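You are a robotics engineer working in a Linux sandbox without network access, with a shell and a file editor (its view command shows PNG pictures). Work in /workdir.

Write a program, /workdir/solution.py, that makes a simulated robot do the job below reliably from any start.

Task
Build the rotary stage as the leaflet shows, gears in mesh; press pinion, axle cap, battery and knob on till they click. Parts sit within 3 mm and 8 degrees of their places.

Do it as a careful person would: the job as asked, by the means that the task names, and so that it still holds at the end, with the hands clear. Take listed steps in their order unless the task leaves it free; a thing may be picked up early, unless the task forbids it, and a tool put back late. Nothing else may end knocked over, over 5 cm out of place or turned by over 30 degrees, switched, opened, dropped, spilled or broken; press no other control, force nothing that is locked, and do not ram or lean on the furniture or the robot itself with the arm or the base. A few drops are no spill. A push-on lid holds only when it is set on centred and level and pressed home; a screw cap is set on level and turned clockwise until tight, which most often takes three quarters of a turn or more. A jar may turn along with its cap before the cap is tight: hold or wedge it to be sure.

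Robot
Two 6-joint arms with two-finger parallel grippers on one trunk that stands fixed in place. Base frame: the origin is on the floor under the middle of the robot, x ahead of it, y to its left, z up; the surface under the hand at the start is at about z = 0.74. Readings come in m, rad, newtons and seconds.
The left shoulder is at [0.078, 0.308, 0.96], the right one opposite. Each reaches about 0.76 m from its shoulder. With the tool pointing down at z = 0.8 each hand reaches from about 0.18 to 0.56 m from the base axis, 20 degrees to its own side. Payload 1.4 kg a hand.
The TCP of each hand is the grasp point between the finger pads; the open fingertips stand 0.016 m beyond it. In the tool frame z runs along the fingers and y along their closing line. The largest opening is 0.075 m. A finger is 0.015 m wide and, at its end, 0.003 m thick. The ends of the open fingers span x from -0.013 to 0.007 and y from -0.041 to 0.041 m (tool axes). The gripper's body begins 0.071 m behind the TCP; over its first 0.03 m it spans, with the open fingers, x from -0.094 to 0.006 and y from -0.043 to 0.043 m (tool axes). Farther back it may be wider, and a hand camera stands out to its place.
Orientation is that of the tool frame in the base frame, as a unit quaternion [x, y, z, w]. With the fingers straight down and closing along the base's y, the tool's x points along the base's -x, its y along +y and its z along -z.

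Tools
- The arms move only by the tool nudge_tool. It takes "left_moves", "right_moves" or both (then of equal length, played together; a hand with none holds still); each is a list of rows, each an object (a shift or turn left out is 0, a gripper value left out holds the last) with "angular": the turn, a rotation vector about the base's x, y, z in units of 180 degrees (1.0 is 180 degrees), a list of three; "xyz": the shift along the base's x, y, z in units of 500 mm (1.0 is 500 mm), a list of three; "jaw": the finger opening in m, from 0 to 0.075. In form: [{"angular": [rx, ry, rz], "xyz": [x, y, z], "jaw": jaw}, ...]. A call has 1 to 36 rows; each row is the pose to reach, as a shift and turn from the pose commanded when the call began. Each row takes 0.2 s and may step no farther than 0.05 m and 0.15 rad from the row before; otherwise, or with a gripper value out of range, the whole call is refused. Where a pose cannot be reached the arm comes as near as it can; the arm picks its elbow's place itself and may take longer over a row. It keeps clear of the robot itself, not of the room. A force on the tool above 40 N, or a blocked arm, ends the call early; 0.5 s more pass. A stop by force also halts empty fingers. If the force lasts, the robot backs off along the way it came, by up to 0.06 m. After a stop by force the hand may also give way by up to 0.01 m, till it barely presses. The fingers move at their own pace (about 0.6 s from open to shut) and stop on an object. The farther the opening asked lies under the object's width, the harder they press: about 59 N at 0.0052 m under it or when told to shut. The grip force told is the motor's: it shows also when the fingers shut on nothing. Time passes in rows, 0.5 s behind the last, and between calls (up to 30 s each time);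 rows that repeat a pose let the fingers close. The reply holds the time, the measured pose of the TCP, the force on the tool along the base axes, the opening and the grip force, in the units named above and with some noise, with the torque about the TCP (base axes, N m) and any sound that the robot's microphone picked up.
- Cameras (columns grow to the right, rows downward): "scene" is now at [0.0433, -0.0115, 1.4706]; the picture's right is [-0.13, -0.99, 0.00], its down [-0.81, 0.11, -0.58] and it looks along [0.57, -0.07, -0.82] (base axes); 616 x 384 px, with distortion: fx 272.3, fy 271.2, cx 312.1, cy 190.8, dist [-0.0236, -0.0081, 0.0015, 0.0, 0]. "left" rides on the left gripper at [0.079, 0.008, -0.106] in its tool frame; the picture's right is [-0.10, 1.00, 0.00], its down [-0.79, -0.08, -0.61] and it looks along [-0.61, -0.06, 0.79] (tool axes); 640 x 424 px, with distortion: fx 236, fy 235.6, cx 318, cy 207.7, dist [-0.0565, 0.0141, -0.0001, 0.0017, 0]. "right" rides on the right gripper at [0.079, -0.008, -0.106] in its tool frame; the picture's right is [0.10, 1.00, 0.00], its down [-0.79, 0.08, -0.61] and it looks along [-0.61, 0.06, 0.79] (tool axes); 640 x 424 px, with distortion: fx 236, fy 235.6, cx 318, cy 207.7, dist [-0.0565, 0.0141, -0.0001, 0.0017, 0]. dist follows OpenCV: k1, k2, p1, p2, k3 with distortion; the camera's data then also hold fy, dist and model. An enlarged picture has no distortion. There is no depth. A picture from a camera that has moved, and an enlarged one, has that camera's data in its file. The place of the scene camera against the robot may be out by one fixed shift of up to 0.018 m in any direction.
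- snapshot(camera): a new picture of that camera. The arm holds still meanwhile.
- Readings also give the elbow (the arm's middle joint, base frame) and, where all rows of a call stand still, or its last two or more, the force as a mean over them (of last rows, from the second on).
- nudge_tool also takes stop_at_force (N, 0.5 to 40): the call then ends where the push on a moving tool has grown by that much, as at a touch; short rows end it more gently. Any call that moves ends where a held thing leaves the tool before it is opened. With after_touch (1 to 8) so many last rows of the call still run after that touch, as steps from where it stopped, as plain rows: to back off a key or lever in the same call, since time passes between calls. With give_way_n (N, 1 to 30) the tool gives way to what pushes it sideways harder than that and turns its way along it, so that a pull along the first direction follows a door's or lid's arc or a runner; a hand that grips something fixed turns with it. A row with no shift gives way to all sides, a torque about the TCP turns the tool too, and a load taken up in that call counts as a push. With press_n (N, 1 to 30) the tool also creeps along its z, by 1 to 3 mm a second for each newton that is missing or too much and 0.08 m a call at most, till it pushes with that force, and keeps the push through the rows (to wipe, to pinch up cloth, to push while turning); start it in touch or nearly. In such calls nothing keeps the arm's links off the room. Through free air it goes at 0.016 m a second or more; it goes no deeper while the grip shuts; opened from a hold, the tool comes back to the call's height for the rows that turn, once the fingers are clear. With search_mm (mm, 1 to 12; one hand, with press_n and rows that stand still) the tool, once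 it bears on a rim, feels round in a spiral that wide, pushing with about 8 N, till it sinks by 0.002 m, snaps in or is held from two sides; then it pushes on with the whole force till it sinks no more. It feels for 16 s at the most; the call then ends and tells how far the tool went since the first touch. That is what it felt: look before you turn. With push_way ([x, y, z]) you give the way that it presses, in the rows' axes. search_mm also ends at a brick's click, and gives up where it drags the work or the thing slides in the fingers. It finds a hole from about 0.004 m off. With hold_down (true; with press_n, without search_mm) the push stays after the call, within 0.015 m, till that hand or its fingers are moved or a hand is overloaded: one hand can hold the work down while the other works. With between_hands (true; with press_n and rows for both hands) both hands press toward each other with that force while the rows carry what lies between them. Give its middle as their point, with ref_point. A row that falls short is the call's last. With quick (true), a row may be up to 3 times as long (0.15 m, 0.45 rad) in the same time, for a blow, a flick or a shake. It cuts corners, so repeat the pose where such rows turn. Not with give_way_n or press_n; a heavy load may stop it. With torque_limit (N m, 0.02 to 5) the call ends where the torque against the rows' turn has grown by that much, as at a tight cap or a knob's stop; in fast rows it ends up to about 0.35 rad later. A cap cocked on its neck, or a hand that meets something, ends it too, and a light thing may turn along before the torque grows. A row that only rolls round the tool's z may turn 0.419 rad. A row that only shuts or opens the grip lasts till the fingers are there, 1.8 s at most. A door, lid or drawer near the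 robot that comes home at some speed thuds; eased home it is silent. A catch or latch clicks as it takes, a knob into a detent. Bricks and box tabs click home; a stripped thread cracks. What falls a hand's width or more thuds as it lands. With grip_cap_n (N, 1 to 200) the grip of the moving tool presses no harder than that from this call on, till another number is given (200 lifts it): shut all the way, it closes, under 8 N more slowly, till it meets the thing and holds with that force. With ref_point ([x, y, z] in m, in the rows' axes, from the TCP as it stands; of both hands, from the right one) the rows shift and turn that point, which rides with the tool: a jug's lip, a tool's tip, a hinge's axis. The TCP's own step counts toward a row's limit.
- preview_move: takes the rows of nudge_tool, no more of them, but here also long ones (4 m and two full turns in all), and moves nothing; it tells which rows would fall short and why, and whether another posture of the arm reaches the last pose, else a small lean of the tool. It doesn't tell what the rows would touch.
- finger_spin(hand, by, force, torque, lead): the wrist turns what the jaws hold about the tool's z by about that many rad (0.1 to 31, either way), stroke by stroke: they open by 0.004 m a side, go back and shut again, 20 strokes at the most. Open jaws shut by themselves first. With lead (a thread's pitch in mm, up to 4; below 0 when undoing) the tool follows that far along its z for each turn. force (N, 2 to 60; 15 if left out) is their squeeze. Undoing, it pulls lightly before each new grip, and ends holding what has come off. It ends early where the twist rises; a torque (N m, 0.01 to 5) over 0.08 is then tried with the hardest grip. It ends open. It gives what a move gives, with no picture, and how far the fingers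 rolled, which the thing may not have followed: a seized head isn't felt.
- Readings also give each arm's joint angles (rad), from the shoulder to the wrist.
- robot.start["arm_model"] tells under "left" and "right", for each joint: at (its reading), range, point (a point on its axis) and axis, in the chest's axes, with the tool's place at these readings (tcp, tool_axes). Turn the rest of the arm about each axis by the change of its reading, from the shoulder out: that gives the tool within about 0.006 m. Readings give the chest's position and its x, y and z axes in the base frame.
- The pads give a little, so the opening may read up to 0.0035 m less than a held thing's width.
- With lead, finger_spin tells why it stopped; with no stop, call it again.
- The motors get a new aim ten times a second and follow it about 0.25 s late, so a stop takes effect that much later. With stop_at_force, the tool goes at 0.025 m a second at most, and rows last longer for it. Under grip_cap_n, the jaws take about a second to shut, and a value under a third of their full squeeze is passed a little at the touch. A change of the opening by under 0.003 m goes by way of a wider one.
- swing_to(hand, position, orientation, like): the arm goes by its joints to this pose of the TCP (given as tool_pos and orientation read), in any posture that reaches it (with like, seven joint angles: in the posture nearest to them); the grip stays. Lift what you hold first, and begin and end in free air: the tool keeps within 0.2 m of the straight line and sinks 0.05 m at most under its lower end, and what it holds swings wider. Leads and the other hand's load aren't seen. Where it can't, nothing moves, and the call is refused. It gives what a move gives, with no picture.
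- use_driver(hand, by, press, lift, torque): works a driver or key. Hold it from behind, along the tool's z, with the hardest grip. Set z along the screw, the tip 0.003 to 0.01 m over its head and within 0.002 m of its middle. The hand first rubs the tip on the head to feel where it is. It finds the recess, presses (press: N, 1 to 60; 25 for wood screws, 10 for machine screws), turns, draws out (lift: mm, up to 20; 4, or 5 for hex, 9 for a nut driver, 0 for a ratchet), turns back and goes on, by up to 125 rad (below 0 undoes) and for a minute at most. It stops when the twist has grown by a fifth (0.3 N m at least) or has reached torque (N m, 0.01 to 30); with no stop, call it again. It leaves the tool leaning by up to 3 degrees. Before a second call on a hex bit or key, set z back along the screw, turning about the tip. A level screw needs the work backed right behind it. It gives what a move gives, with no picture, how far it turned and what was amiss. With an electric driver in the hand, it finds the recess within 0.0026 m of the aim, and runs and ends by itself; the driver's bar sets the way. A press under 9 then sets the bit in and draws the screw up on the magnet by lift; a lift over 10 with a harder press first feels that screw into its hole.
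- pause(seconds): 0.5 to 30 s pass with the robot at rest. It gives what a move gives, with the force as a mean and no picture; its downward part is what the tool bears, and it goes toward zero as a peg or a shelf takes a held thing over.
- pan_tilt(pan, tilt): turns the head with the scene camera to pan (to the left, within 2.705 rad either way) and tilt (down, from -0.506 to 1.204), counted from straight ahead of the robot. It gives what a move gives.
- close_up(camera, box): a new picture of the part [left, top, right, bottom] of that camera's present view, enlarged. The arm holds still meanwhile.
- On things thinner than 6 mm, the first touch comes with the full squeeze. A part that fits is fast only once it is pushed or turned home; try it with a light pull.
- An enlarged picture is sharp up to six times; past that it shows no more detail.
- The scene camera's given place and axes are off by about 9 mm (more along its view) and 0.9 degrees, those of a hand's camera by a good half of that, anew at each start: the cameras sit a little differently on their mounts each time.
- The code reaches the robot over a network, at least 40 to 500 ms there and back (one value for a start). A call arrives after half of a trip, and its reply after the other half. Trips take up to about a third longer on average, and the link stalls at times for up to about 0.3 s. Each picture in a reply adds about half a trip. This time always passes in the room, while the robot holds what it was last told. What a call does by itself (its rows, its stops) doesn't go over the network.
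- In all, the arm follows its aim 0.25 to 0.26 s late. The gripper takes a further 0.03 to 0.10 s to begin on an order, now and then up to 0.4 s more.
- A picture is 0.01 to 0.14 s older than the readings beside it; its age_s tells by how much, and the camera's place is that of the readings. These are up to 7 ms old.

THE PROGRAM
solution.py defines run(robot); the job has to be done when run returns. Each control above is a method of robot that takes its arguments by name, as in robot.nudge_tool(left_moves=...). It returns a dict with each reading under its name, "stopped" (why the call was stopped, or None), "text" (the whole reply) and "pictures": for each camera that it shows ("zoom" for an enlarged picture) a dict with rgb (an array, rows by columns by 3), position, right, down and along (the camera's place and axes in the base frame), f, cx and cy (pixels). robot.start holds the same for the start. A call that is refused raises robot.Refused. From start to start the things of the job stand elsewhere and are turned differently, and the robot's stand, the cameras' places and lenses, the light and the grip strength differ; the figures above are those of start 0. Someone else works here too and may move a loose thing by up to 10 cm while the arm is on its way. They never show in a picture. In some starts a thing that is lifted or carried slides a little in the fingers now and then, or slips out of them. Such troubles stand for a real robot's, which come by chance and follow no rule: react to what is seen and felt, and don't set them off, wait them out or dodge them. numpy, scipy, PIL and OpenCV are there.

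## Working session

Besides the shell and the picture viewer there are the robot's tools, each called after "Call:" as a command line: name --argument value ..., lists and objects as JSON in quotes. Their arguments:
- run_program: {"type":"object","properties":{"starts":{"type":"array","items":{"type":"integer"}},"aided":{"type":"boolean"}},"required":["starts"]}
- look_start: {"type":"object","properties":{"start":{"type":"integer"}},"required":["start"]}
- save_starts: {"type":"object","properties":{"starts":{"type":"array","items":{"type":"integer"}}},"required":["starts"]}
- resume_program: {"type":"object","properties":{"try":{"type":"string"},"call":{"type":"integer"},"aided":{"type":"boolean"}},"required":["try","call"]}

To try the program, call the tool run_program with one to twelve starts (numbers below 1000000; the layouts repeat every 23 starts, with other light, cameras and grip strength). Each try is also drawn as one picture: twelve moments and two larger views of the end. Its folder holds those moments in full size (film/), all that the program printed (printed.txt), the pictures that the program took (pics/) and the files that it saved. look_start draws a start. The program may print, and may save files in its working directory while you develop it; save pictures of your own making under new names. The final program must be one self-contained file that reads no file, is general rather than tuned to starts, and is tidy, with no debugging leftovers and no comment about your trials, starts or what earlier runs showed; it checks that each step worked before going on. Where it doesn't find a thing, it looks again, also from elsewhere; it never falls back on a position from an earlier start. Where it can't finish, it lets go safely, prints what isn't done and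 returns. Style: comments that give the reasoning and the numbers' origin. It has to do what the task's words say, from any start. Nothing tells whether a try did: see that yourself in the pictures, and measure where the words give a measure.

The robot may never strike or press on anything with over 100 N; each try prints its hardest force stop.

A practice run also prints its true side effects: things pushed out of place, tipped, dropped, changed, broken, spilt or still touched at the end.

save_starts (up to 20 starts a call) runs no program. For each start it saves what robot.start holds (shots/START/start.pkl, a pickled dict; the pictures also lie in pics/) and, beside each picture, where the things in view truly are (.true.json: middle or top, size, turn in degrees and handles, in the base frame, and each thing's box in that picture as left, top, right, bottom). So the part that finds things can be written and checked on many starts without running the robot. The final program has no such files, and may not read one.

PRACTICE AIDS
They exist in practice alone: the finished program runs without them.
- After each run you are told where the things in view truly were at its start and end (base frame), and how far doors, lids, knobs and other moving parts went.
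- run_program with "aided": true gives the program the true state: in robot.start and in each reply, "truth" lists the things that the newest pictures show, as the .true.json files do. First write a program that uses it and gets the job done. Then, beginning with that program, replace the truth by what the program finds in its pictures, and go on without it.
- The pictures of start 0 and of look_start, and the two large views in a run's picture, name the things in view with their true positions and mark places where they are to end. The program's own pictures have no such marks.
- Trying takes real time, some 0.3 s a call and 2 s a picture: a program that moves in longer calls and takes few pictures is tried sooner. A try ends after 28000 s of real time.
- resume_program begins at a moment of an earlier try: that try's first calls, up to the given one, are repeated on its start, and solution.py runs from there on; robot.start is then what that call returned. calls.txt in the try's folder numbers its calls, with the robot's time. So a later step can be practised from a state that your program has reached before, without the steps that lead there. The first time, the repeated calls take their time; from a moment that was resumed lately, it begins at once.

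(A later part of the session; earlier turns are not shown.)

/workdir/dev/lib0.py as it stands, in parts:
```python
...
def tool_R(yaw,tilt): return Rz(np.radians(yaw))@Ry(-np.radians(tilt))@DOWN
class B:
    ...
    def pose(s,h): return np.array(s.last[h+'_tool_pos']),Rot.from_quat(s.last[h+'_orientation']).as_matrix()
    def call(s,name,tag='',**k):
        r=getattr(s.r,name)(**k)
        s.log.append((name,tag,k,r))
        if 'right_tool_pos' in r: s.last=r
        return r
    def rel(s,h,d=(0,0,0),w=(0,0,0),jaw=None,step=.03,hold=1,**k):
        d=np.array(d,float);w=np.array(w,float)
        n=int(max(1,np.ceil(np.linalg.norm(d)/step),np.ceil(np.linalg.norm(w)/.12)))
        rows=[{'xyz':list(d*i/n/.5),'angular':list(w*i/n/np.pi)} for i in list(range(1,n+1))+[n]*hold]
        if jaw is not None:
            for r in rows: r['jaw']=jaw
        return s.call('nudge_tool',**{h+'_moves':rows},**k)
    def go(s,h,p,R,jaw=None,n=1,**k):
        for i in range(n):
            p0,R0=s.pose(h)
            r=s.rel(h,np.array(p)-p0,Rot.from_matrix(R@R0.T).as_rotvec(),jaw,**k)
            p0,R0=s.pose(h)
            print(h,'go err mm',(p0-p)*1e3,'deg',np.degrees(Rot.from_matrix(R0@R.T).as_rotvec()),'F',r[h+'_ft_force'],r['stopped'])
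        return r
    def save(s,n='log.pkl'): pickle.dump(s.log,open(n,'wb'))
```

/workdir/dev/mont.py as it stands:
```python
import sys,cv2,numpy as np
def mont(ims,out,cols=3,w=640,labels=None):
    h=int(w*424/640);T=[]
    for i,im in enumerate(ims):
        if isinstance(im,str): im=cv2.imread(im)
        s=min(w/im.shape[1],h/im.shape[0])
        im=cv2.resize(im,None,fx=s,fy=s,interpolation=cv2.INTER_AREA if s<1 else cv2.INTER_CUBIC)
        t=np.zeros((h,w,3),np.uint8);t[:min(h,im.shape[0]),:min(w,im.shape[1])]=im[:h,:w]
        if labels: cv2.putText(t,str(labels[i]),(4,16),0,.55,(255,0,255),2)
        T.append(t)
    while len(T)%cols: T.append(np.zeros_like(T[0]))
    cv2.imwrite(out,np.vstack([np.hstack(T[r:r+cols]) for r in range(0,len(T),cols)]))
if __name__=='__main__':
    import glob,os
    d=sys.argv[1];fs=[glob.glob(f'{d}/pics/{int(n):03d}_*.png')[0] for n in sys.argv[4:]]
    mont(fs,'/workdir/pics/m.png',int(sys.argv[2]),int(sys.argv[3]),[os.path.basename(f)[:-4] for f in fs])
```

```bash
cd /workdir; cat >> dev/lib0.py <<'EOF'
def quiet(*a,**k): pass
def box_at(pic,p,half):
    q=np.array([pic['right'],pic['down'],pic['along']])@(np.array(p)-pic['position'])
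    u=pic['f']*q[0]/q[2]+pic['cx'];v=pic['f']*q[1]/q[2]+pic['cy'];H,W=pic['rgb'].shape[:2]
    hw=half*pic['f']/q[2];hh=hw*H/W
    u=np.clip(u,hw,W-hw);v=np.clip(v,hh,H-hh)
    return [int(u-hw),int(v-hh),int(u+hw),int(v+hh)]
def hand_pic(b,h):
    p,R=b.pose(h);s=b.r.start;p0=np.array(s[h+'_tool_pos']);R0=Rot.from_quat(s[h+'_orientation']).as_matrix()
    pic=dict(s['pictures'][h]);D=R@R0.T
    for k in ('right','down','along'): pic[k]=D@pic[k]
    pic['position']=p+D@(pic['position']-p0);return pic
EOF
cat dev/lib0.py - > solution.py <<'EOF'
print=quiet
def run(robot):
    b=B(robot);T={}
    for t in robot.start['truth']: T.setdefault(t['name'],np.array(t['centre']))
    sc=robot.start['pictures']['scene']
    # gripper from the side and from the front
    b.go('right',[.33,-.25,1.0],tool_R(40,30))
    for p,R,j in (([.40,-.02,1.05],tool_R(75,75),.075),([.40,-.02,1.05],tool_R(75,75),.02),([.40,-.05,1.0],tool_R(90,40),.0),([.45,-.1,1.0],tool_R(20,10),.0)):
        b.go('right',p,R,jaw=j,n=2)
        pp,RR=b.pose('right')
        b.call('close_up',tag='grip',camera='scene',box=box_at(sc,pp-RR[:,2]*.05,.13))
        b.call('close_up',tag='grip',camera='scene',box=box_at(sc,pp-RR[:,2]*.01,.06))
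        b.call('close_up',tag='fingers',camera='right',box=[200,110,440,269])
    b.go('right',[.35,-.2,.92],tool_R(20,10),jaw=.075)
    for h,names in (('right',['axle cap','gear motor','red pinion','stage battery','blue drive gear','speed knob']),('left',['stage platter','roller post','brass bush'])):
        for n in names:
            c=T[n];sy=.3 if h=='left' else -.3
            yaw=np.degrees(np.arctan2(c[1]-sy,c[0]-.06));r=np.hypot(c[1]-sy,c[0]-.06)
            p0,_=b.pose(h);b.rel(h,[0,0,max(0,.88-p0[2])])
            for tilt,dy in ((max(0,(r-.46)*250),0),(30,40)):
                R=tool_R(yaw+dy,tilt)
                b.go(h,[c[0],c[1],.88],R)
                b.go(h,c+[0,0,.06]-R[:,0]*.02,R)
                b.call('close_up',tag=n,camera=h,box=box_at(hand_pic(b,h),c,.13 if 'platter' in n else .075))
        p0,_=b.pose(h);b.rel(h,[0,0,.1])
        if h=='right':
            for p,yaw,tilt in (([.50,-.06,.88],0,0),([.49,-.02,.87],60,5),([.47,-.08,.85],-50,25),([.44,.03,.83],100,-10),([.46,-.04,.85],30,10)):
                b.go('right',p,tool_R(yaw,tilt))
                for box in ([0,0,640,424],[60,0,380,212],[260,0,580,212]): b.call('close_up',tag='base',camera='right',box=box)
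            b.go('right',[.3,-.35,.95],tool_R(0,0))
    b.save()
EOF
```

```text
(no output)
```

Call:
run_program --starts '[4]' --aided true

```text
start 4: the program ran to its end; ended at 137 s after 108 calls; force stops 0; side effects: none; picture: runs/005_start4/film.png
truly, at the start (base frame, m): roller post middle [0.471, 0.331, 0.764], turned -149.0 degrees; roller post middle [0.303, 0.234, 0.764], turned 120.0 degrees; roller post middle [0.358, 0.324, 0.764], turned -82.0 degrees; brass bush middle [0.429, 0.39, 0.752], turned 118.0 degrees; gear motor middle [0.309, -0.149, 0.756], turned 125.0 degrees; yellow idler gear middle [0.664, -0.264, 0.745], turned 156.0 degrees; blue drive gear middle [0.533, -0.286, 0.752], turned 112.0 degrees; stage platter middle [0.465, 0.177, 0.759], turned -77.0 degrees; red pinion middle [0.361, -0.316, 0.749], turned 176.0 degrees; axle cap middle [0.316, -0.033, 0.746], turned -15.0 degrees; stage battery middle [0.38, -0.373, 0.752], turned -163.0 degrees; speed knob middle [0.608, -0.164, 0.748], turned 45.0 degrees; platter rest middle [0.465, 0.177, 0.75], turned -87.0 degrees; stage base middle [0.468, -0.055, 0.767], turned -90.0 degrees; beech test block middle [0.363, -0.795, 0.757], turned -85.0 degrees
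truly, at the end (base frame, m): roller post middle [0.471, 0.331, 0.764], turned -149.0 degrees; roller post middle [0.303, 0.234, 0.764], turned 120.0 degrees; roller post middle [0.358, 0.324, 0.764], turned -82.0 degrees; brass bush middle [0.429, 0.39, 0.752], turned 118.0 degrees; gear motor middle [0.309, -0.149, 0.756], turned 125.0 degrees; yellow idler gear middle [0.664, -0.264, 0.745], turned 156.0 degrees; blue drive gear middle [0.533, -0.286, 0.752], turned 112.0 degrees; stage platter middle [0.465, 0.177, 0.759], turned -77.0 degrees; red pinion middle [0.361, -0.316, 0.749], turned 176.0 degrees; axle cap middle [0.316, -0.033, 0.746], turned -15.0 degrees; stage battery middle [0.38, -0.373, 0.752], turned -163.0 degrees; speed knob middle [0.608, -0.164, 0.748], turned 45.0 degrees; platter rest middle [0.465, 0.177, 0.75], turned -87.0 degrees; stage base middle [0.468, -0.055, 0.767], turned -90.0 degrees
```

```bash
cd /workdir; d=$(ls -d runs/* | tail -1); python3 - <<EOF
import pickle,sys
sys.path.insert(0,'dev')
from mont import mont
L=pickle.load(open('$d/log.pkl','rb'))
P=[(i,t,r['pictures']['zoom']['rgb'][...,::-1]) for i,(n,t,k,r) in enumerate(L) if n=='close_up']
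a=[p for p in P if p[1] in('grip','fingers')]
mont([p[2].copy() for p in a],'pics/m.png',3,640,[p[0] for p in a])
a=[p for p in P if p[1] not in('grip','fingers','base')]
mont([p[2].copy() for p in a],'pics/m2.png',4,480,[p[0] for p in a])
EOF
```

```text
(no output)
```

View /workdir/pics/m.png

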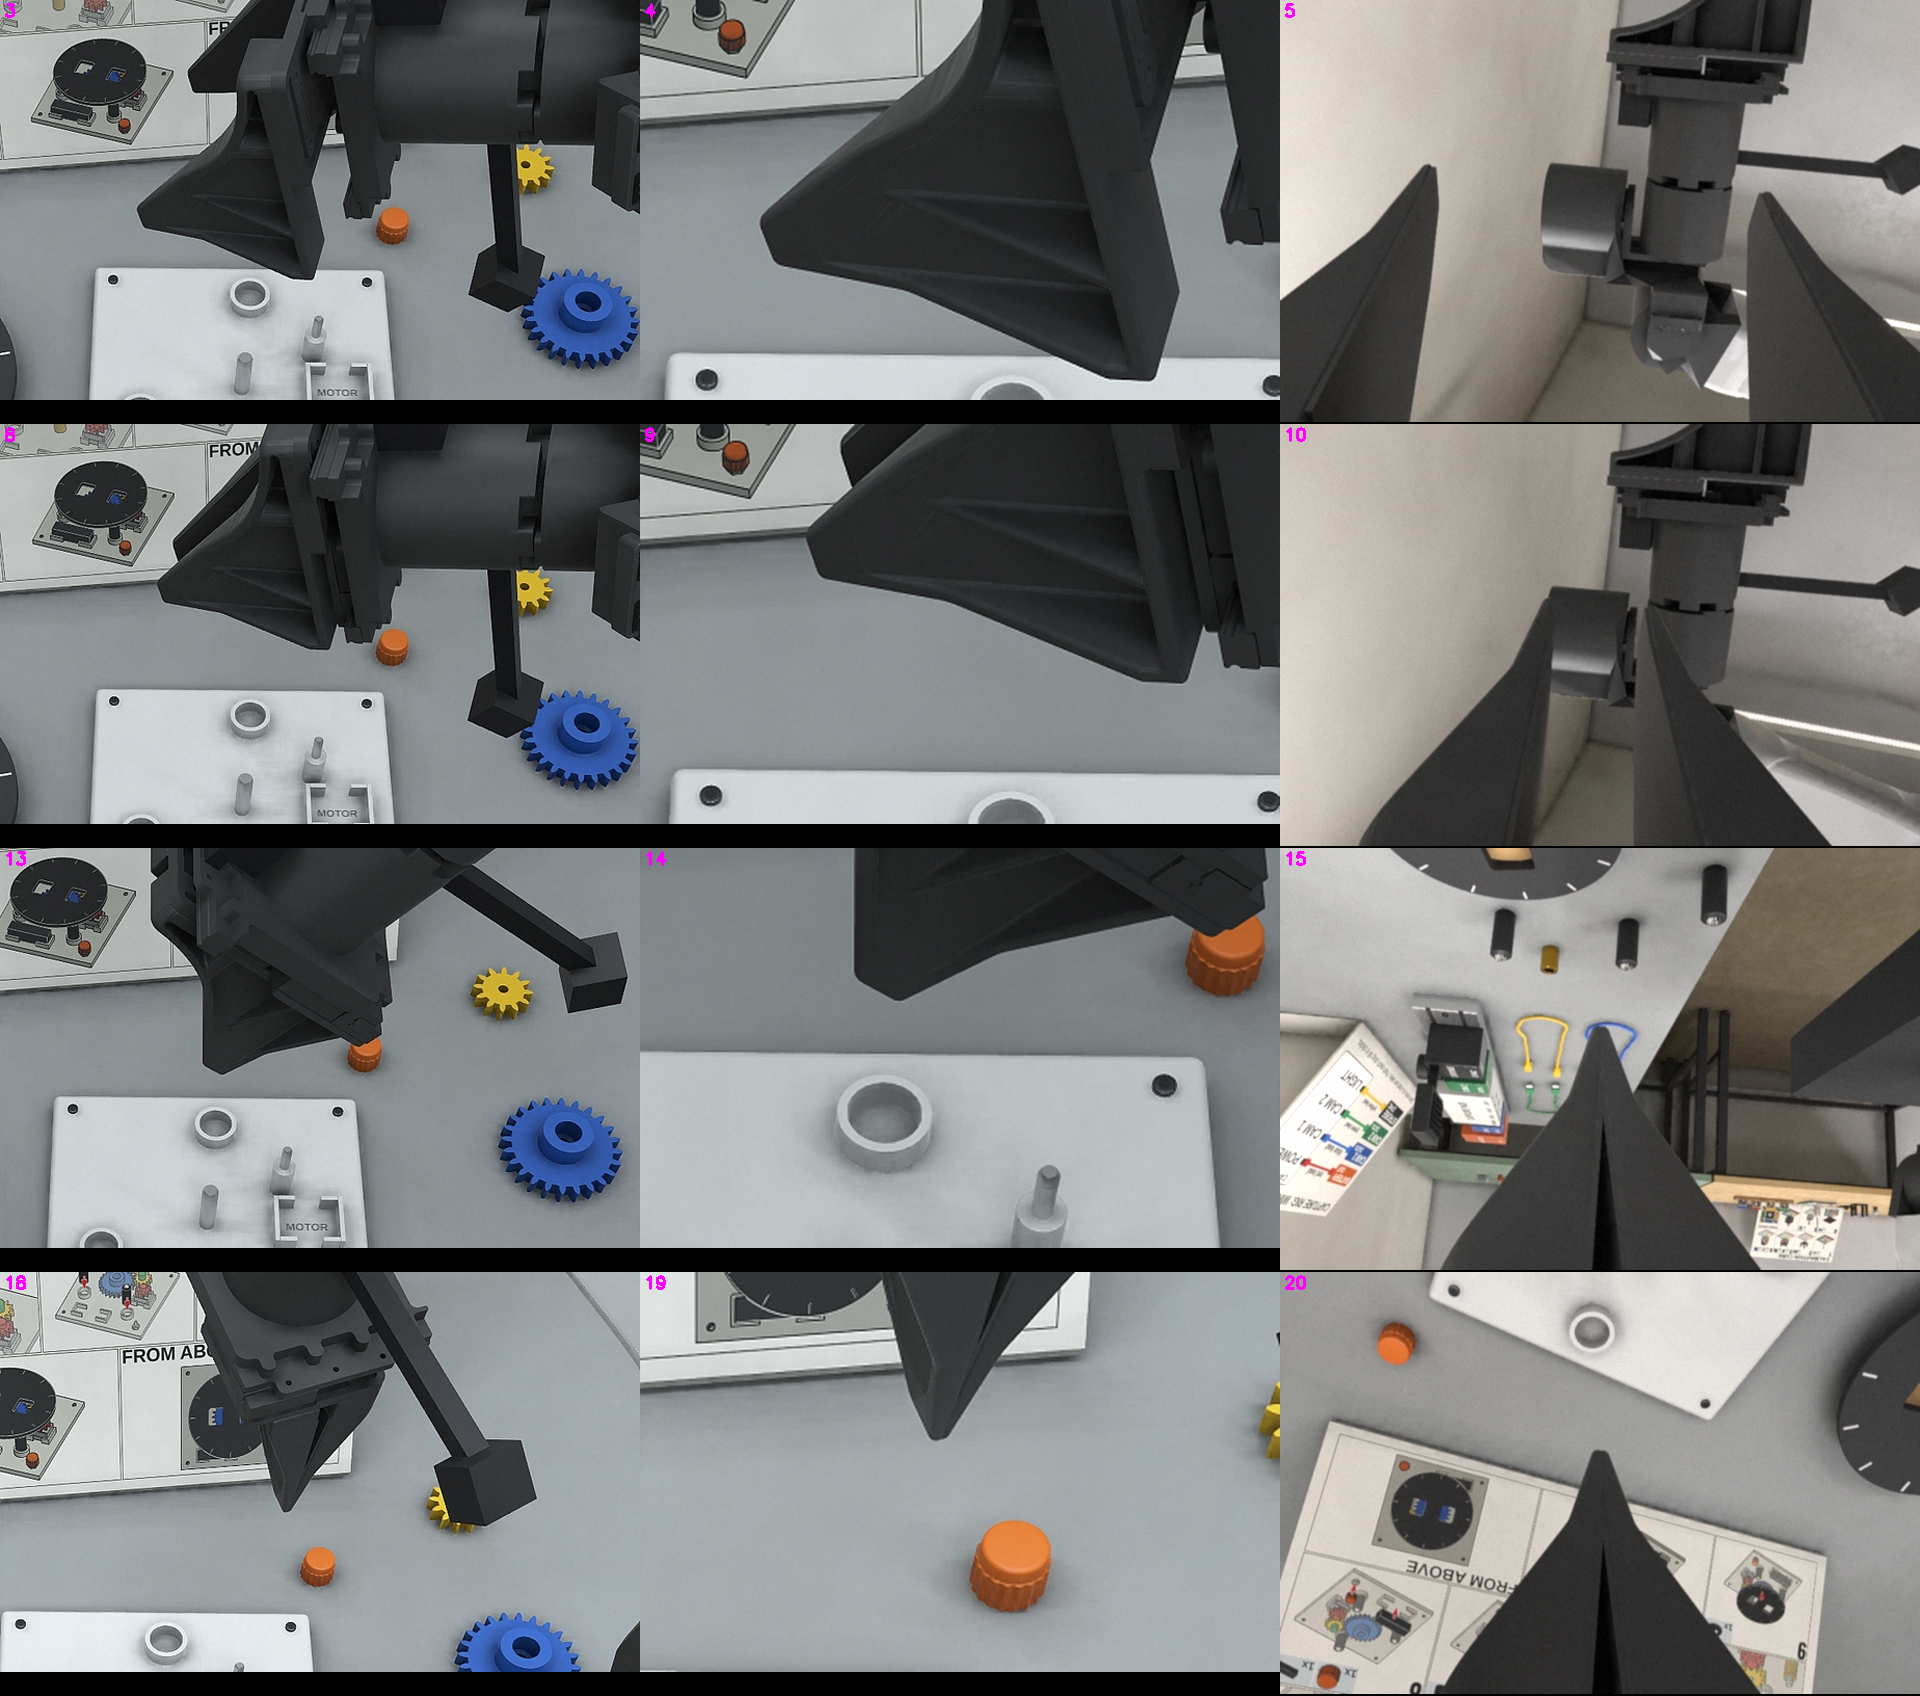

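View /workdir/pics/m2.png

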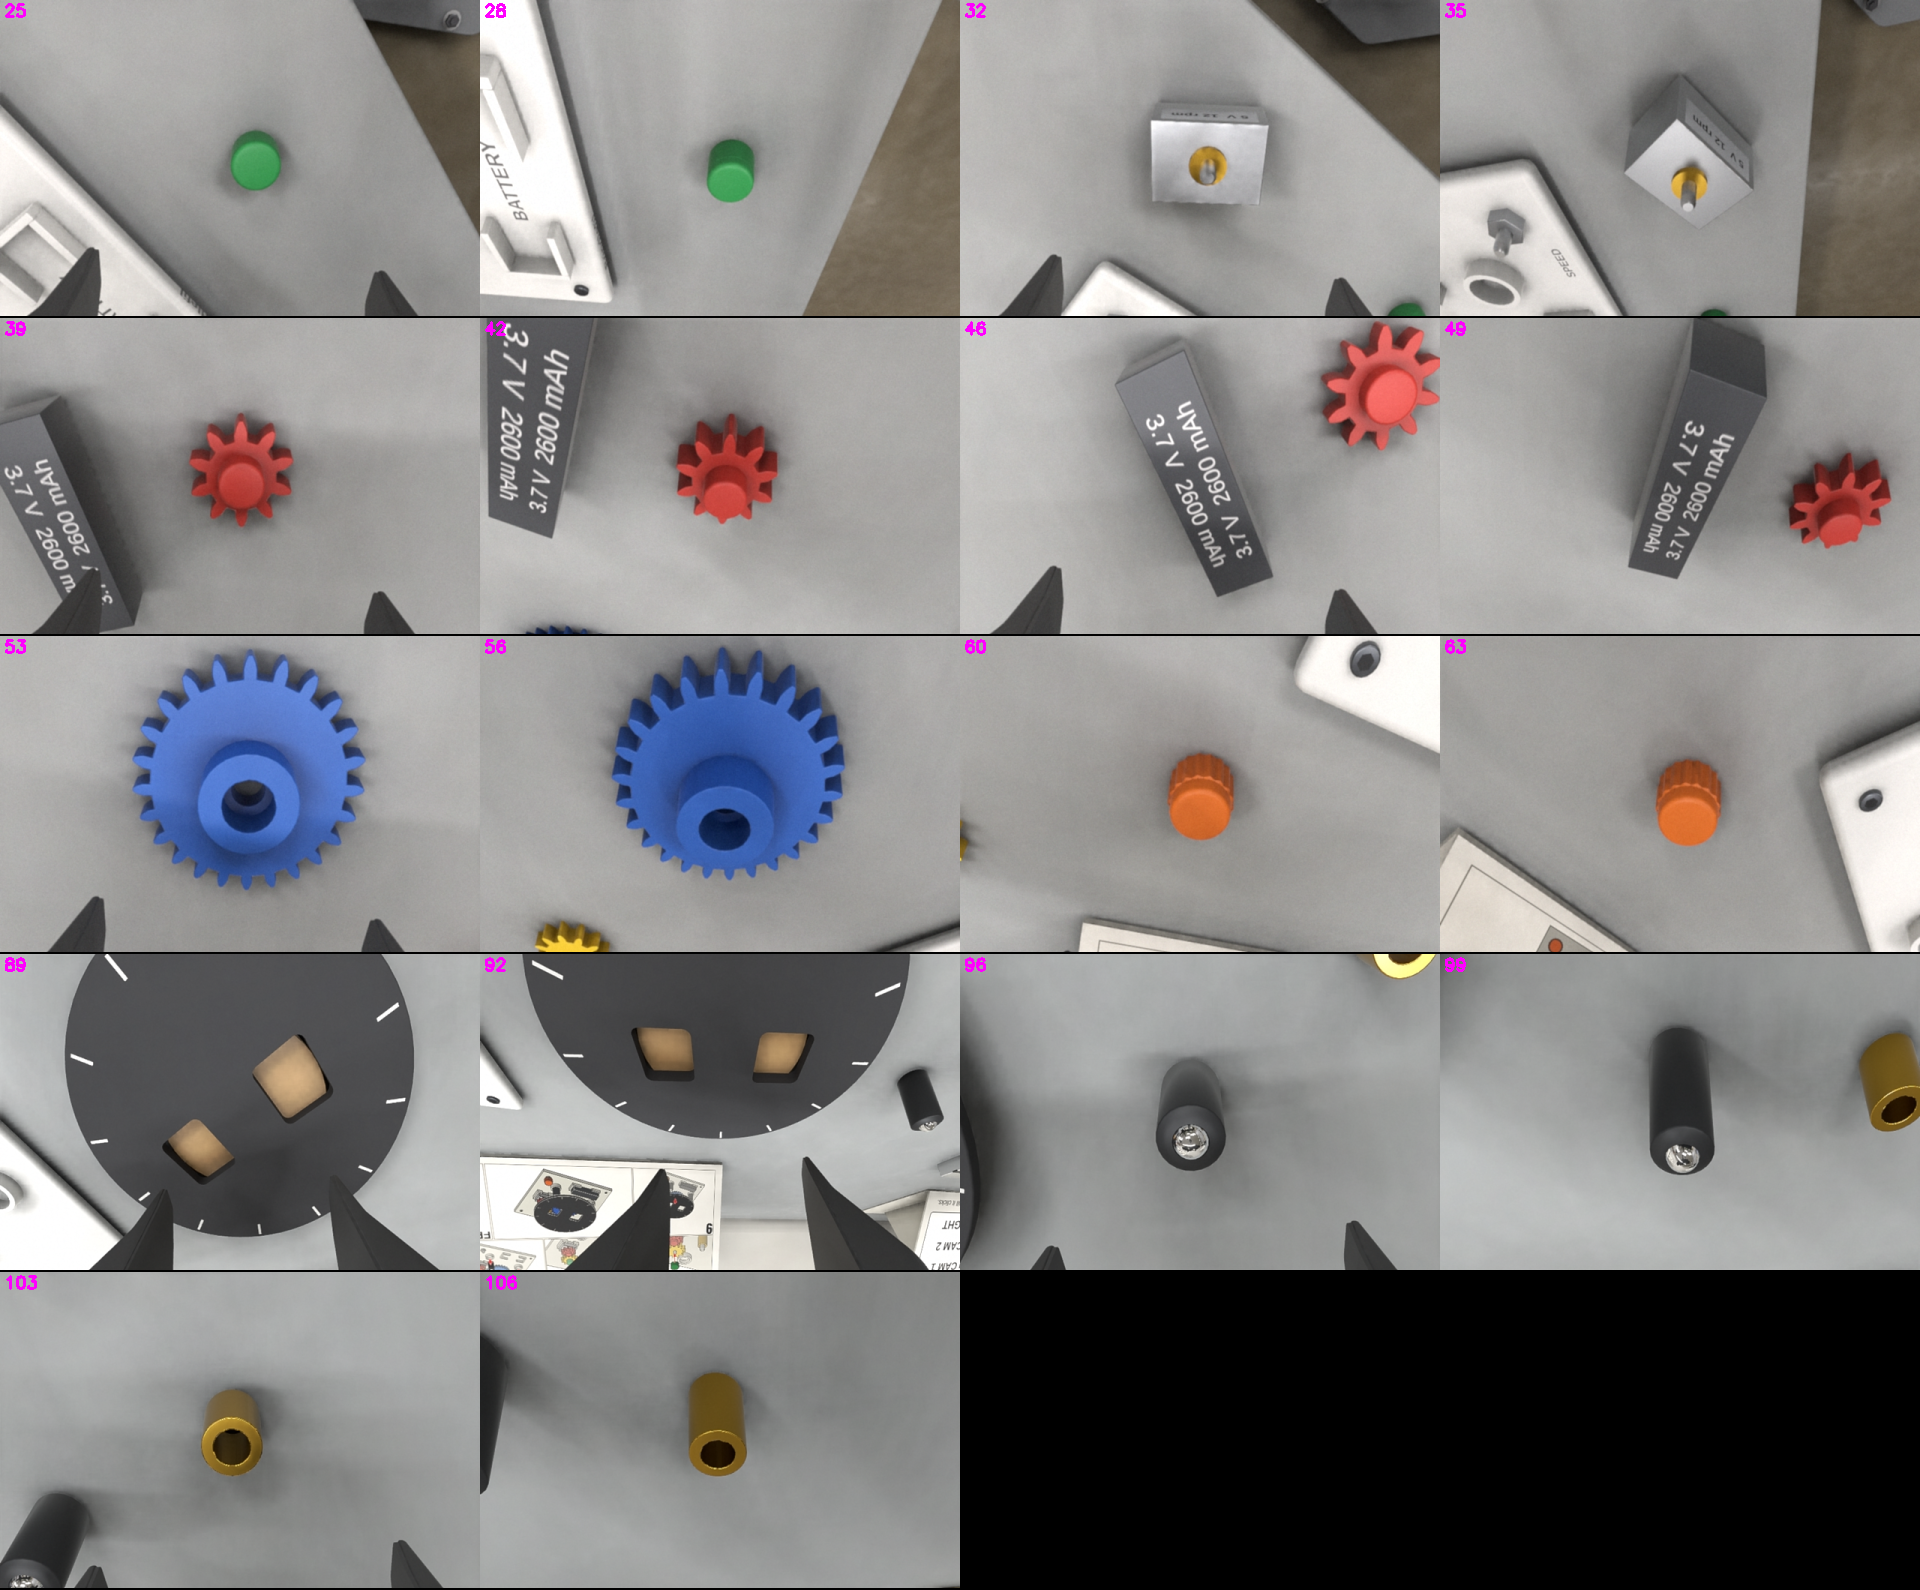

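```bash
cd /workdir; mkdir -p src; cat > src/a_geometry.py <<'EOF'
import itertools
import math

import cv2
import numpy as np
from scipy.spatial.transform import Rotation

# Lengths are in mm and angles in degrees, except where they go to or come from the robot.
# A pose is a 4 x 4 matrix that takes a body's own coordinates to those of its parent frame.

UP = np.array([0.0, 0.0, 1.0])


def pose(shift=(0, 0, 0), turn=None):
    result = np.eye(4)
    result[:3, 3] = shift
    if turn is not None:
        result[:3, :3] = turn
    return result


def spin(vector):
    """The turn that a rotation vector (degrees) stands for."""
    return cv2.Rodrigues(np.radians(np.asarray(vector, float)))[0]


def spin_of(turn):
    return np.degrees(Rotation.from_matrix(turn[:3, :3]).as_rotvec())


def upright(x, y, z, yaw=0.0):
    return pose((x, y, z), spin((0, 0, yaw)))


def inverse(frame):
    return pose(-frame[:3, :3].T @ frame[:3, 3], frame[:3, :3].T)


def carry(frame, points):
    return np.asarray(points, float) @ frame[:3, :3].T + frame[:3, 3]


def turned(frame, vector, pivot):
    """The frame after a turn about a point of its parent frame."""
    turn = spin(vector)
    return pose(pivot - turn @ pivot, turn) @ frame


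def unit(vectors):
    vectors = np.asarray(vectors, float)
    return vectors / np.maximum(np.linalg.norm(vectors, axis=-1, keepdims=True), 1e-9)


def heading(vector):
    return math.degrees(math.atan2(vector[1], vector[0]))


def toward(angle):
    return np.array([math.cos(math.radians(angle)), math.sin(math.radians(angle)), 0.0])


def wrap(angle, period=360.0):
    return (angle + period / 2) % period - period / 2


def lean(frame):
    """By how many degrees a body's z axis is off its parent's."""
    return math.degrees(math.acos(np.clip(frame[2, 2], -1, 1)))


def levelling(axis, goal=UP):
    """The shortest turn that lays axis on goal."""
    cross = np.cross(axis, goal)
    return unit(cross) * math.degrees(math.atan2(np.linalg.norm(cross), np.dot(axis, goal)))


def circle(radius, at=(0, 0), corners=48, phase=0.0):
    angles = math.radians(phase) + np.arange(corners) * 2 * np.pi / corners
    return np.asarray(at, float) + radius * np.c_[np.cos(angles), np.sin(angles)]


def oblong(length, width, at=(0, 0), rounding=0.0):
    signs = ((1, 1), (-1, 1), (-1, -1), (1, -1))
    arcs = [circle(rounding, (sx * (length / 2 - rounding), sy * (width / 2 - rounding)), 16, 90 * k)
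            [:5 if rounding else 1] for k, (sx, sy) in enumerate(signs)]
    return np.vstack(arcs) + at


def toothed(teeth, flank):
    """A gear's outline with a tooth on the x axis; flank lists (radius, half thickness), root to tip."""
    side = np.array([(math.sqrt(r * r - h * h), h) for r, h in flank])
    tooth = np.vstack([side * (1, -1), side[::-1]])
    return np.vstack([tooth @ spin((0, 0, 360 * k / teeth))[:2, :2].T for k in range(teeth)])


# An edge is sought as a fall in one mix of red, green and blue from inside a face to outside it.
BRIGHT, DARK, EITHER, UNSEEN = "bright", "dark", "either", None
MIXES = {BRIGHT: (.33, .34, .33), DARK: (-.33, -.34, -.33), EITHER: (.33, .34, .33),
         "red": (.8, -.4, -.4), "orange": (.7, -.1, -.6), "yellow": (.45, .35, -.8),
         "green": (-.6, .9, -.3), "blue": (-.65, -.1, .75)}
MIX_NAMES = list(MIXES)
MIX_WEIGHTS = np.array([MIXES[name] for name in MIX_NAMES], np.float32)


class Solid:
    """An outline with holes, drawn upward from z0 to z1.

    rim, crease, foot and side tell how the edges show: the top's edge against what lies behind, the
    top's edge against its own wall, the wall's lower edge, and the wall's upright contour.
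    """

    def __init__(self, outline, z0, z1, holes=(), fillet=0.0, foot_fillet=0.0,
                 rim=BRIGHT, crease=BRIGHT, foot=UNSEEN, side=UNSEEN, bore=BRIGHT):
        self.z0, self.z1, self.fillet, self.foot_fillet = z0, z1, fillet, foot_fillet
        self.shows = dict(rim=rim, crease=crease, foot=foot, side=side, bore=bore)
        loops = [outline] + [hole[::-1] for hole in holes]
        self.count = len(outline)
        self.start = np.vstack(loops)
        self.run = np.vstack([np.roll(loop, -1, 0) - loop for loop in loops])
        self.normal = unit(np.c_[self.run[:, 1], -self.run[:, 0]])
        self.middle = outline.mean(0)
        self.radius = np.linalg.norm(outline - self.middle, axis=1).max()

    def edges(self, eye, step):
        """Rows of (point, direction along the edge, direction out of the face, mix) as seen from eye."""
        lengths = np.linalg.norm(self.run, axis=1)
        ends = np.cumsum(lengths)
        marks = np.arange(step / 2, ends[-1], step)
        k = np.searchsorted(ends, marks)
        flat = self.start[k] + self.run[k] * (1 - (ends[k] - marks) / lengths[k])[:, None]
        zeros = np.zeros(len(k))
        along, out = np.c_[unit(self.run[k]), zeros], np.c_[self.normal[k], zeros]
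        faces = np.einsum("ij,ij->i", eye[:2] - self.start, self.normal) > 0
        outer, facing = k < self.count, faces[k]

        def rounded(z, fillet, way):
            # A rounded edge shows where the line of sight grazes it.
            core = np.c_[flat, zeros + z] - fillet * (out + way * UP)
            normal = unit(np.cross(along, core - eye))
            return core + fillet * normal * np.sign(np.einsum("ij,ij->i", normal, out + way * UP))[:, None]

        top, rows = np.c_[flat, zeros + self.z1], []
        for kind, points, outward, chosen in (
                ("rim", rounded(self.z1, self.fillet, 1), out, outer & ~facing),
                ("crease", top, out, outer & facing), ("bore", top, out, ~outer),
                ("foot", rounded(self.z0, self.foot_fillet, -1), -UP + 0 * out, outer & facing)):
            if self.shows[kind]:
                rows.append(np.c_[points, along, outward, zeros + MIX_NAMES.index(self.shows[kind])][chosen])
        if self.shows["side"]:
            heights = np.arange(self.z0 + self.foot_fillet + step / 2, self.z1 - self.fillet, step)
            for i in np.flatnonzero(faces[:self.count] != np.roll(faces[:self.count], 1)):
                outward = unit(self.normal[i] + self.normal[(i - 1) % self.count])
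                rows += [[[*self.start[i], z, *UP, *outward, 0, MIX_NAMES.index(self.shows["side"])]] for z in heights]
        return np.vstack(rows) if rows else np.zeros((0, 10))

    def covers(self, flat):
        """Which points of the plane lie within the outline and in no hole."""
        rise = flat[:, 1:] - self.start[:, 1]
        crossed = (rise >= 0) != (rise >= self.run[:, 1])
        where = self.start[:, 0] + rise * self.run[:, 0] / np.where(self.run[:, 1] == 0, 1, self.run[:, 1])
        return (crossed & (where > flat[:, :1])).sum(1) % 2 == 1

    def hides(self, points, eye):
        """Which points this solid hides from eye. The first 0.4 mm don't count: edges lie on solids."""
        rays = eye - points
        rise = np.where(np.abs(rays[:, 2]) < 1e-6, 1e-6, rays[:, 2])
        low, high = (self.z0 - points[:, 2]) / rise, (self.z1 - 0.4 * self.fillet - points[:, 2]) / rise
        enter = np.maximum(np.minimum(low, high), (0.4 + self.fillet + self.foot_fillet) / np.linalg.norm(rays, axis=1))
        leave = np.minimum(np.maximum(low, high), 1)
        a, d = points[:, :2] + enter[:, None] * rays[:, :2], (leave - enter)[:, None] * rays[:, :2]
        nearest = np.clip(np.einsum("ij,ij->i", self.middle - a, d) / (np.einsum("ij,ij->i", d, d) + 1e-9), 0, 1)
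        hidden = (enter < leave) & (np.linalg.norm(a + nearest[:, None] * d - self.middle, axis=1) < self.radius)
        if hidden.any():
            a, d = a[hidden], d[hidden]
            gx, gy = self.start[:, 0] - a[:, :1], self.start[:, 1] - a[:, 1:]
            skew = d[:, :1] * self.run[:, 1] - d[:, 1:] * self.run[:, 0] + 1e-12
            on_ray, on_edge = (gx * self.run[:, 1] - gy * self.run[:, 0]) / skew, (gx * d[:, 1:] - gy * d[:, :1]) / skew
            hidden[hidden] = ((on_ray > 0) & (on_ray < 1) & (on_edge >= 0) & (on_edge < 1)).any(1) | self.covers(a)
        return hidden

    def distance(self, points):
        """How far points are from this solid; 0 within it."""
        gap = points[:, None, :2] - self.start
        share = np.clip(np.einsum("ijk,jk->ij", gap, self.run) / np.einsum("jk,jk->j", self.run, self.run), 0, 1)
        aside = np.linalg.norm(gap - share[..., None] * self.run, axis=2).min(1) * ~self.covers(points[:, :2])
        return np.hypot(aside, np.maximum(0, np.maximum(points[:, 2] - self.z1, self.z0 - points[:, 2])))
EOF
cat > src/c_vision.py <<'EOF'


# ---------------------------------------------------------------- fitting shapes to pictures

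class View:
    """An enlarged picture, which is a plain pinhole picture."""

    def __init__(self, picture):
        self.rgb = picture["rgb"].astype(np.float32)
        self.size = np.array(self.rgb.shape[1::-1])
        self.f, self.centre = picture["f"], np.array([picture["cx"], picture["cy"]])
        self.camera = camera_pose(picture)

    def pixels(self, points):
        return self.centre + self.f * points[..., :2] / np.maximum(points[..., 2:], 1.0)

    def rays(self, pixels):
        flat = (np.asarray(pixels, float) - self.centre) / self.f
        return np.concatenate([flat, np.ones(flat.shape[:-1] + (1,))], -1)

    def holds(self, pixels, border):
        return np.all((pixels >= border) & (pixels <= self.size - 1 - border), -1)

    def colours(self, pixels, blur=0.0):
        image = cv2.GaussianBlur(self.rgb, (0, 0), blur) if blur > 0.4 else self.rgb
        pixels = pixels.astype(np.float32)
        return cv2.remap(image, pixels[..., 0], pixels[..., 1], cv2.INTER_LINEAR, borderMode=cv2.BORDER_REPLICATE)


def camera_pose(picture):
    left, _, right = np.linalg.svd(np.array([picture["right"], picture["down"], picture["along"]]).T)
    return pose(1000 * np.array(picture["position"]), left @ right)


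def hidden(points, others):
    """Which points (camera frame) lie behind one of the others, given as (solids, pose) pairs."""
    result = np.zeros(len(points), bool)
    for solids, frame in others:
        back = inverse(frame)
        local = carry(back, points)
        for solid in solids:
            result |= solid.hides(local, back[:3, 3])
    return result


class Edges:
    """The points of a body's edges that a view should show, with their normals in the picture."""

    def __init__(self, view, solids, frame, others=(), step=2.0, border=4):
        rows = np.vstack([solid.edges(inverse(frame)[:3, 3], step) for solid in solids])
        points = carry(frame, rows[:, :3])
        pixels = view.pixels(points)
        along = view.pixels(points + 0.1 * rows[:, 3:6] @ frame[:3, :3].T) - pixels
        out = view.pixels(points + 0.1 * rows[:, 6:9] @ frame[:3, :3].T) - pixels
        normals = unit(along[:, ::-1] * (1, -1))
        normals *= np.where(np.einsum("ij,ij->i", normals, out) < 0, -1, 1)[:, None]
        # An edge seen nearly end on has no clear direction in the picture.
        keep = (points[:, 2] > 20) & view.holds(pixels, border)
        keep &= np.linalg.norm(along, axis=1) * points[:, 2] / view.f > 0.025
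        keep[keep] = ~hidden(points[keep], [(solids, frame), *others])
        self.view, self.keep, self.points, self.depths = view, keep, rows[keep, :3], points[keep, 2]
        self.pixels, self.normals, self.mix = pixels[keep], normals[keep], rows[keep, 9].astype(int)

    def falls(self, pixels, blur):
        """How much each edge's mix falls across it at these pixels (edges x places x 2)."""
        across = self.normals[:, None] * max(1.0, blur)
        change = self.view.colours(pixels - across, blur) - self.view.colours(pixels + across, blur)
        fall = np.einsum("ijk,ik->ij", change, MIX_WEIGHTS[self.mix])
        return np.where((self.mix == MIX_NAMES.index(EITHER))[:, None], np.abs(fall), fall)

    def seek(self, reach):
        """Finds the best edge within reach (pixels) of each point: its offset, and its worth from 0 to 1."""
        stride = max(0.5, reach / 10)
        offsets = np.arange(-math.ceil(reach / stride) - 1, math.ceil(reach / stride) + 2) * stride
        fall = self.falls(self.pixels[:, None] + offsets[:, None] * self.normals[:, None], max(0.8, stride))
        mid = fall[:, 1:-1]
        peaks = (mid >= fall[:, :-2]) & (mid > fall[:, 2:]) & (mid > FAINTEST)
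        merit = peaks * np.sqrt(np.clip(mid, 0, 60)) * np.exp(-0.5 * (offsets[1:-1] / (0.6 * reach)) ** 2)
        row, best = np.arange(len(fall)), merit.argmax(1) + 1
        before, top, after = fall[row, best - 1], fall[row, best], fall[row, best + 1]
        offset = offsets[best] + stride * np.clip(0.5 * (after - before) / np.maximum(2 * top - before - after, 1e-3), -1, 1)
        return offset, (merit.max(1) > 0) * np.clip(top / CLEAR, 0, 1)


FAINTEST, CLEAR = 2.5, 14.0  # grey levels across an edge: just above the grain, and beyond doubt


def doubt(shift, turn, axes=np.eye(3)):
    """The weights of a prior pose from its spreads (mm, degrees), each one number or three along axes."""
    weights = np.zeros((6, 6))
    weights[:3, :3] = axes @ np.diag(np.ones(3) / np.square(turn)) @ axes.T
    weights[3:, 3:] = axes @ np.diag(np.ones(3) / np.square(shift)) @ axes.T
    return weights


class Fit:
    """The pose in the camera's frame at which a body's edges lie on those of one or more views.

    The prior pose counts with the weights given, for turns about pivot. Each round seeks edges within
    a smaller reach (mm across the line of sight). Afterward, share tells how much of the outline
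    was found where it should be, found how many mm of edge that is, and spread how sure the pose is.
    """

    def __init__(self, views, solids, prior, weights, pivot, reaches, others=(), begin=None, step=1.5):
        self.frame = prior if begin is None else begin
        self.share, self.found, self.spread = 0.0, 0.0, np.linalg.inv(weights)
        for reach in reaches:
            marks = [self.gather(view, solids, others, step * max(1.0, reach / 2), reach) for view in views]
            marks = np.vstack(marks)
            if len(marks) < 6:
                self.share = self.found = 0.0
                return
            for narrow in (1.0, 0.7, 0.5, 0.35, 0.35):
                miss = self.improve(marks, prior, weights, pivot, narrow)
            good = (marks[:, 6] > 0.25) & (np.abs(miss) < np.maximum(0.3 * marks[:, 8], 2 * marks[:, 7]))
            self.share, self.found = good.mean(), good.sum() * step * max(1.0, reach / 2)
            self.marks, self.good = marks, good

    def gather(self, view, solids, others, step, reach):
        """Rows of (point, normal, place of the edge found, worth, noise, reach), as tangents of angles."""
        edges = Edges(view, solids, self.frame, others, step)
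        if not len(edges.points):
            return np.zeros((0, 9))
        pixels = max(2.0, reach * view.f / np.median(edges.depths))
        offset, worth = edges.seek(pixels)
        place = np.einsum("ij,ij->i", edges.normals, edges.pixels - view.centre) + offset
        # Neighbouring points share their errors, so noise is per 4 mm of edge: 0.3 pixels and 0.06 mm.
        noise = np.hypot(np.hypot(0.3, 0.04 * pixels) / view.f, 0.06 / edges.depths)
        return np.c_[edges.points, edges.normals, place / view.f, worth * min(1.0, step / 4) ** 0, noise * max(1.0, 4 / step) ** 0.5,
                     np.full(len(place), pixels / view.f)]

    def improve(self, marks, prior, weights, pivot, narrow):
        """One Gauss-Newton step, with Tukey's weights against edges of other things."""
        points, normals = carry(self.frame, marks[:, :3]), marks[:, 3:5]
        centre = carry(self.frame @ inverse(prior), pivot)
        place = np.einsum("ij,ij->i", normals, points[:, :2] / points[:, 2:])
        miss = marks[:, 5] - place
        slope = np.c_[normals, -place] / points[:, 2:]
        jacobian = np.c_[np.radians(np.cross(points - centre, slope)), slope]
        limit = np.maximum(1.5 * narrow * marks[:, 8], 2 * marks[:, 7])
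        weight = marks[:, 6] * np.clip(1 - (miss / limit) ** 2, 0, 1) ** 2 / marks[:, 7] ** 2
        off = np.r_[spin_of(self.frame[:3, :3] @ prior[:3, :3].T), centre - pivot]
        self.spread = np.linalg.inv(jacobian.T @ (weight[:, None] * jacobian) + weights)
        change = self.spread @ (jacobian.T @ (weight * miss) - weights @ off)
        self.frame = pose(change[3:]) @ turned(self.frame, change[:3], centre)
        return miss


def sweep(view, solids, frames, reach, others=(), step=3.0, keep=1):
    """Slides each of the trial poses over the picture by up to reach (mm) and gives the best matches."""
    results = []
    for frame in frames:
        edges = Edges(view, solids, frame, others, step)
        if len(edges.points) < 6:
            continue
        depth = np.median(edges.depths)
        stride = max(1.0, reach * view.f / depth / 12)
        grid = np.arange(-12, 13) * stride
        shifts = np.stack(np.meshgrid(grid, grid), -1).reshape(-1, 2)
        score = np.tanh(edges.falls(edges.pixels[:, None] + shifts, 0.7 * stride) / (1.5 * CLEAR)).mean(0)
        best = score.argmax()
        middle = edges.pixels.mean(0)
        ray, moved = view.rays(middle), view.rays(middle + shifts[best])
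        results.append((score[best], pose(depth * (moved - ray)) @ frame))
    return sorted(results, key=lambda result: -result[0])[:keep]
EOF
cat > dev/common.py <<'EOF'
import sys,glob,pickle,json,os
src=''.join(open(f).read() for f in sorted(glob.glob('/workdir/src/*.py')))
exec(compile(src,'src_all','exec'))
sys.path.insert(0,'/workdir/dev')
from mont import mont
np.set_printoptions(precision=2,suppress=True,linewidth=190)
def draw(view,items,scale=1,others=()):
    im=cv2.resize(view.rgb[...,::-1].astype(np.uint8),None,fx=scale,fy=scale,interpolation=cv2.INTER_CUBIC)
    for solids,frame,col in items:
        e=Edges(view,solids,frame,others,step=.7)
        for p in e.pixels: cv2.circle(im,tuple(np.round((p+.5)*scale-.5).astype(int)),0,col,-1)
    return im
EOF
cat > dev/calbase.py <<'EOF'
from common import *
G=dict(T=10,half=100,fil=2.5,round=4,k1x=6.1,k1y=69.7,k2x=-66.5,k2y=-24,k3x=47,k3y=-52,kr=13.7,ki=10.8,kz=22,spx=0,spy=0,spr=4.9,spz=50,
 axx=46.8,axy=27,axr=3,axz=54,shr=6.5,shz=34,knx=80,kny=-80,knr=3,knz=29,hxr=7.5,hxz=17,hxp=30,
 mx=63.3,my=-1.6,ml=43.5,mw=33.3,mt=3,mg=17,mz=22,bx=-28.3,by=-75,bl=82.5,bw=27.8,bt=3,bg=32.5,bz=22,sc=87.5,scr=3.2,scz=11.5)
def cradle(x,y,l,w,t,g,z0,z):
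    c=np.array([(g/2,w/2),(g/2,w/2-t),(l/2-t,w/2-t),(l/2-t,t-w/2),(g/2,t-w/2),(g/2,-w/2),(l/2,-w/2),(l/2,w/2)])
    return [Solid(c*s+(x,y),z0,z) for s in (1,-1)]
def model(g):
    g=type('G',(),g);T=g.T
    S=[Solid(oblong(2*g.half,2*g.half,rounding=g.round),0,T,fillet=g.fil,foot_fillet=g.fil,crease=None,foot=BRIGHT)]
    for at in ((g.k1x,g.k1y),(g.k2x,g.k2y),(g.k3x,g.k3y)): S.append(Solid(circle(g.kr,at),T,g.kz,[circle(g.ki,at)]))
    m=dict(rim=EITHER,crease=None,side=DARK,fillet=.5)
    S+=[Solid(circle(g.spr,(g.spx,g.spy)),T,g.spz,**m),Solid(circle(g.axr,(g.axx,g.axy)),g.shz,g.axz,**m),Solid(circle(g.shr,(g.axx,g.axy)),T,g.shz,rim=EITHER,side=DARK),
        Solid(circle(g.knr,(g.knx,g.kny)),g.hxz,g.knz,**m),Solid(circle(g.hxr,(g.knx,g.kny),6,g.hxp),T,g.hxz,rim=DARK,crease=EITHER,side=DARK,foot=DARK)]
    S+=cradle(g.mx,g.my,g.ml,g.mw,g.mt,g.mg,T,g.mz)+cradle(g.bx,g.by,g.bl,g.bw,g.bt,g.bg,T,g.bz)
    for sx,sy in ((1,1),(-1,1),(-1,-1)): S.append(Solid(circle(g.scr,(sx*g.sc,sy*g.sc)),T,g.scz,rim=DARK,crease=None,foot=DARK))
    return S
if __name__=='__main__':
  W=upright(468,-55,740,-90);groups=[]
  L=pickle.load(open('../runs/005_start4/log.pkl','rb'))
  b=[View(r['pictures']['zoom']) for n,t,k,r in L if t=='base']
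  groups=[b[i:i+3] for i in range(0,len(b),3)]
  L=pickle.load(open('../runs/004_start4/log.pkl','rb'))
  groups+=[[View(r['pictures']['zoom'])] for n,t,k,r in L if n=='close_up' and k['camera']=='right']
  j=json.load(open('../runs/003_start4/pics/008_zoom.json'));j['rgb']=cv2.imread('../runs/003_start4/pics/008_zoom.png')[...,::-1];groups.append([View(j)])
  S=model(G);F=[]
  import time
  for g in groups:
    t=time.time();pr=inverse(g[0].camera)@W
    s,fr=sweep(g[0],S,[pr],20)[0]
    f=Fit(g,S,pr,doubt(10,3),np.zeros(3),(6,3,2,1,.7),begin=fr);F.append(f.frame)
    c=W@inverse(f.frame);print(f'{s:.2f} {f.share:.2f} {f.found:.0f}',c[:3,3]-g[0].camera[:3,3],spin_of(c[:3,:3]@g[0].camera[:3,:3].T),f'{time.time()-t:.2f}')
  free=[k for k in G if k not in('half','T','hxp')]
  for it in range(6):
    S=model(G);rows=[];reach=1.2 if it<3 else .6
    Sd=[model({**G,k:G[k]+1e-4}) for k in free]
    for gi,g in enumerate(groups):
      for v in g:
        if v.f<300: continue
        e=Edges(v,S,F[gi],(),1.13);px=max(2,reach*v.f/np.median(e.depths));off,w=e.seek(px)
        dark=v.colours(e.pixels[:,None]+e.normals[:,None]*np.array([-6,6])[:,None]).mean(2).min(1)<75
        w=w*np.clip(1-(off/px)**2,0,1)**2*np.where(dark,0,1)
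        J=np.zeros((len(off),len(free)+6*len(groups)));eye=inverse(F[gi])[:3,3]
        for k,Sk in enumerate(Sd):
            P=np.vstack([s.edges(eye,1.13) for s in Sk])
            if len(P)!=len(e.keep): continue
            J[:,k]=np.einsum('ij,ij->i',v.pixels(carry(F[gi],P[e.keep,:3]))-e.pixels,e.normals)/1e-4
        J[np.abs(J)>50]=0
        for k in range(6):
            d=np.zeros(6);d[k]=1e-3
            J[:,len(free)+6*gi+k]=np.einsum('ij,ij->i',v.pixels(carry(F[gi]@pose(d[3:],spin(d[:3])),e.points))-e.pixels,e.normals)/1e-3
        rows.append(np.c_[J,off]*np.sqrt(w)[:,None])
    A=np.vstack(rows);H=A[:,:-1].T@A[:,:-1]+np.eye(A.shape[1]-1)*1.;x=np.linalg.solve(H,A[:,:-1].T@A[:,-1])
    for k,n in enumerate(free): G[n]+=x[k]
    for gi in range(len(groups)): d=x[len(free)+6*gi:][:6];F[gi]=F[gi]@pose(d[3:],spin(d[:3]))
    print('rms',A[:,-1].std())
  sd=np.sqrt(np.diag(np.linalg.inv(H)))
  print(' '.join(f'{k}={G[k]:.2f}({sd[i]:.2f})' for i,k in enumerate(free)))
  S=model(G)
  mont([draw(groups[gi][vi],[(S,F[gi],(0,0,255))],1.5) for gi,vi in ((4,1),(4,2),(3,2),(12,0))],'../pics/m.png',2,960)
EOF
cd dev; python3 calbase.py
```

```text
0.68 0.76 1726 [0.88 2.36 4.1 ] [-0.84 -0.02  0.32] 0.27
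0.67 0.69 2108 [1.89 1.84 3.34] [-0.6   0.28  0.35] 0.28
0.71 0.75 2630 [-1.04 -2.65  1.46] [-0.51 -0.39  0.66] 0.30
0.75 0.68 2493 [2.68 1.55 1.79] [-0.26  0.05  0.44] 0.30
0.68 0.67 2886 [2.36 0.35 4.51] [-0.75  0.41  0.55] 0.28
0.88 0.80 501 [1.58 2.8  3.12] [-0.84 -0.04  0.01] 0.10
0.76 0.68 878 [ 0.09 -2.24  0.33] [-0.43 -0.43  0.44] 0.12
0.61 0.56 870 [ 2.46 -0.26  4.71] [-0.53  0.43  0.27] 0.11
0.65 0.51 874 [0.37 1.73 1.06] [-0.36 -0.05  0.47] 0.10
0.80 0.78 532 [-1.23 -2.69  1.83] [-0.45  0.01  0.93] 0.09
0.58 0.59 736 [-1.18 -2.27  0.79] [-0.35 -0.51  0.36] 0.13
0.68 0.64 1238 [2.71 0.55 1.38] [-0.51 -0.38  0.47] 0.11
0.31 0.33 657 [  3.11 -10.32  -7.54] [ 1.17  0.99 -0.11] 0.11
rms 0.4943213464883546
rms 0.35085959310134873
rms 0.24232501845040827
rms 0.2125719862110886
rms 0.2113034801123448
rms 0.21092114153465547
fil=3.53(0.17) round=4.03(0.15) k1x=6.18(0.03) k1y=69.77(0.05) k2x=-65.82(0.04) k2y=-24.02(0.03) k3x=46.86(0.04) k3y=-52.10(0.03) kr=13.42(0.01) ki=10.41(0.01) kz=19.99(0.09) spx=-0.01(0.04) spy=0.02(0.04) spr=4.96(0.01) spz=45.79(0.12) axx=46.99(0.03) axy=27.13(0.05) axr=2.95(0.02) axz=51.19(0.13) shr=6.86(0.02) shz=33.78(0.11) knx=79.08(0.07) kny=-79.57(0.06) knr=2.95(0.06) knz=27.50(0.28) hxr=8.38(0.05) hxz=16.27(0.16) mx=62.59(0.03) my=-2.28(0.04) ml=42.85(0.04) mw=32.80(0.04) mt=2.86(0.02) mg=16.35(0.08) mz=20.97(0.10) bx=-28.04(0.04) by=-74.15(0.02) bl=81.90(0.06) bw=27.89(0.03) bt=2.90(0.02) bg=32.31(0.14) bz=18.96(0.11) sc=87.13(0.06) scr=3.30(0.06) scz=11.50(0.15)
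```

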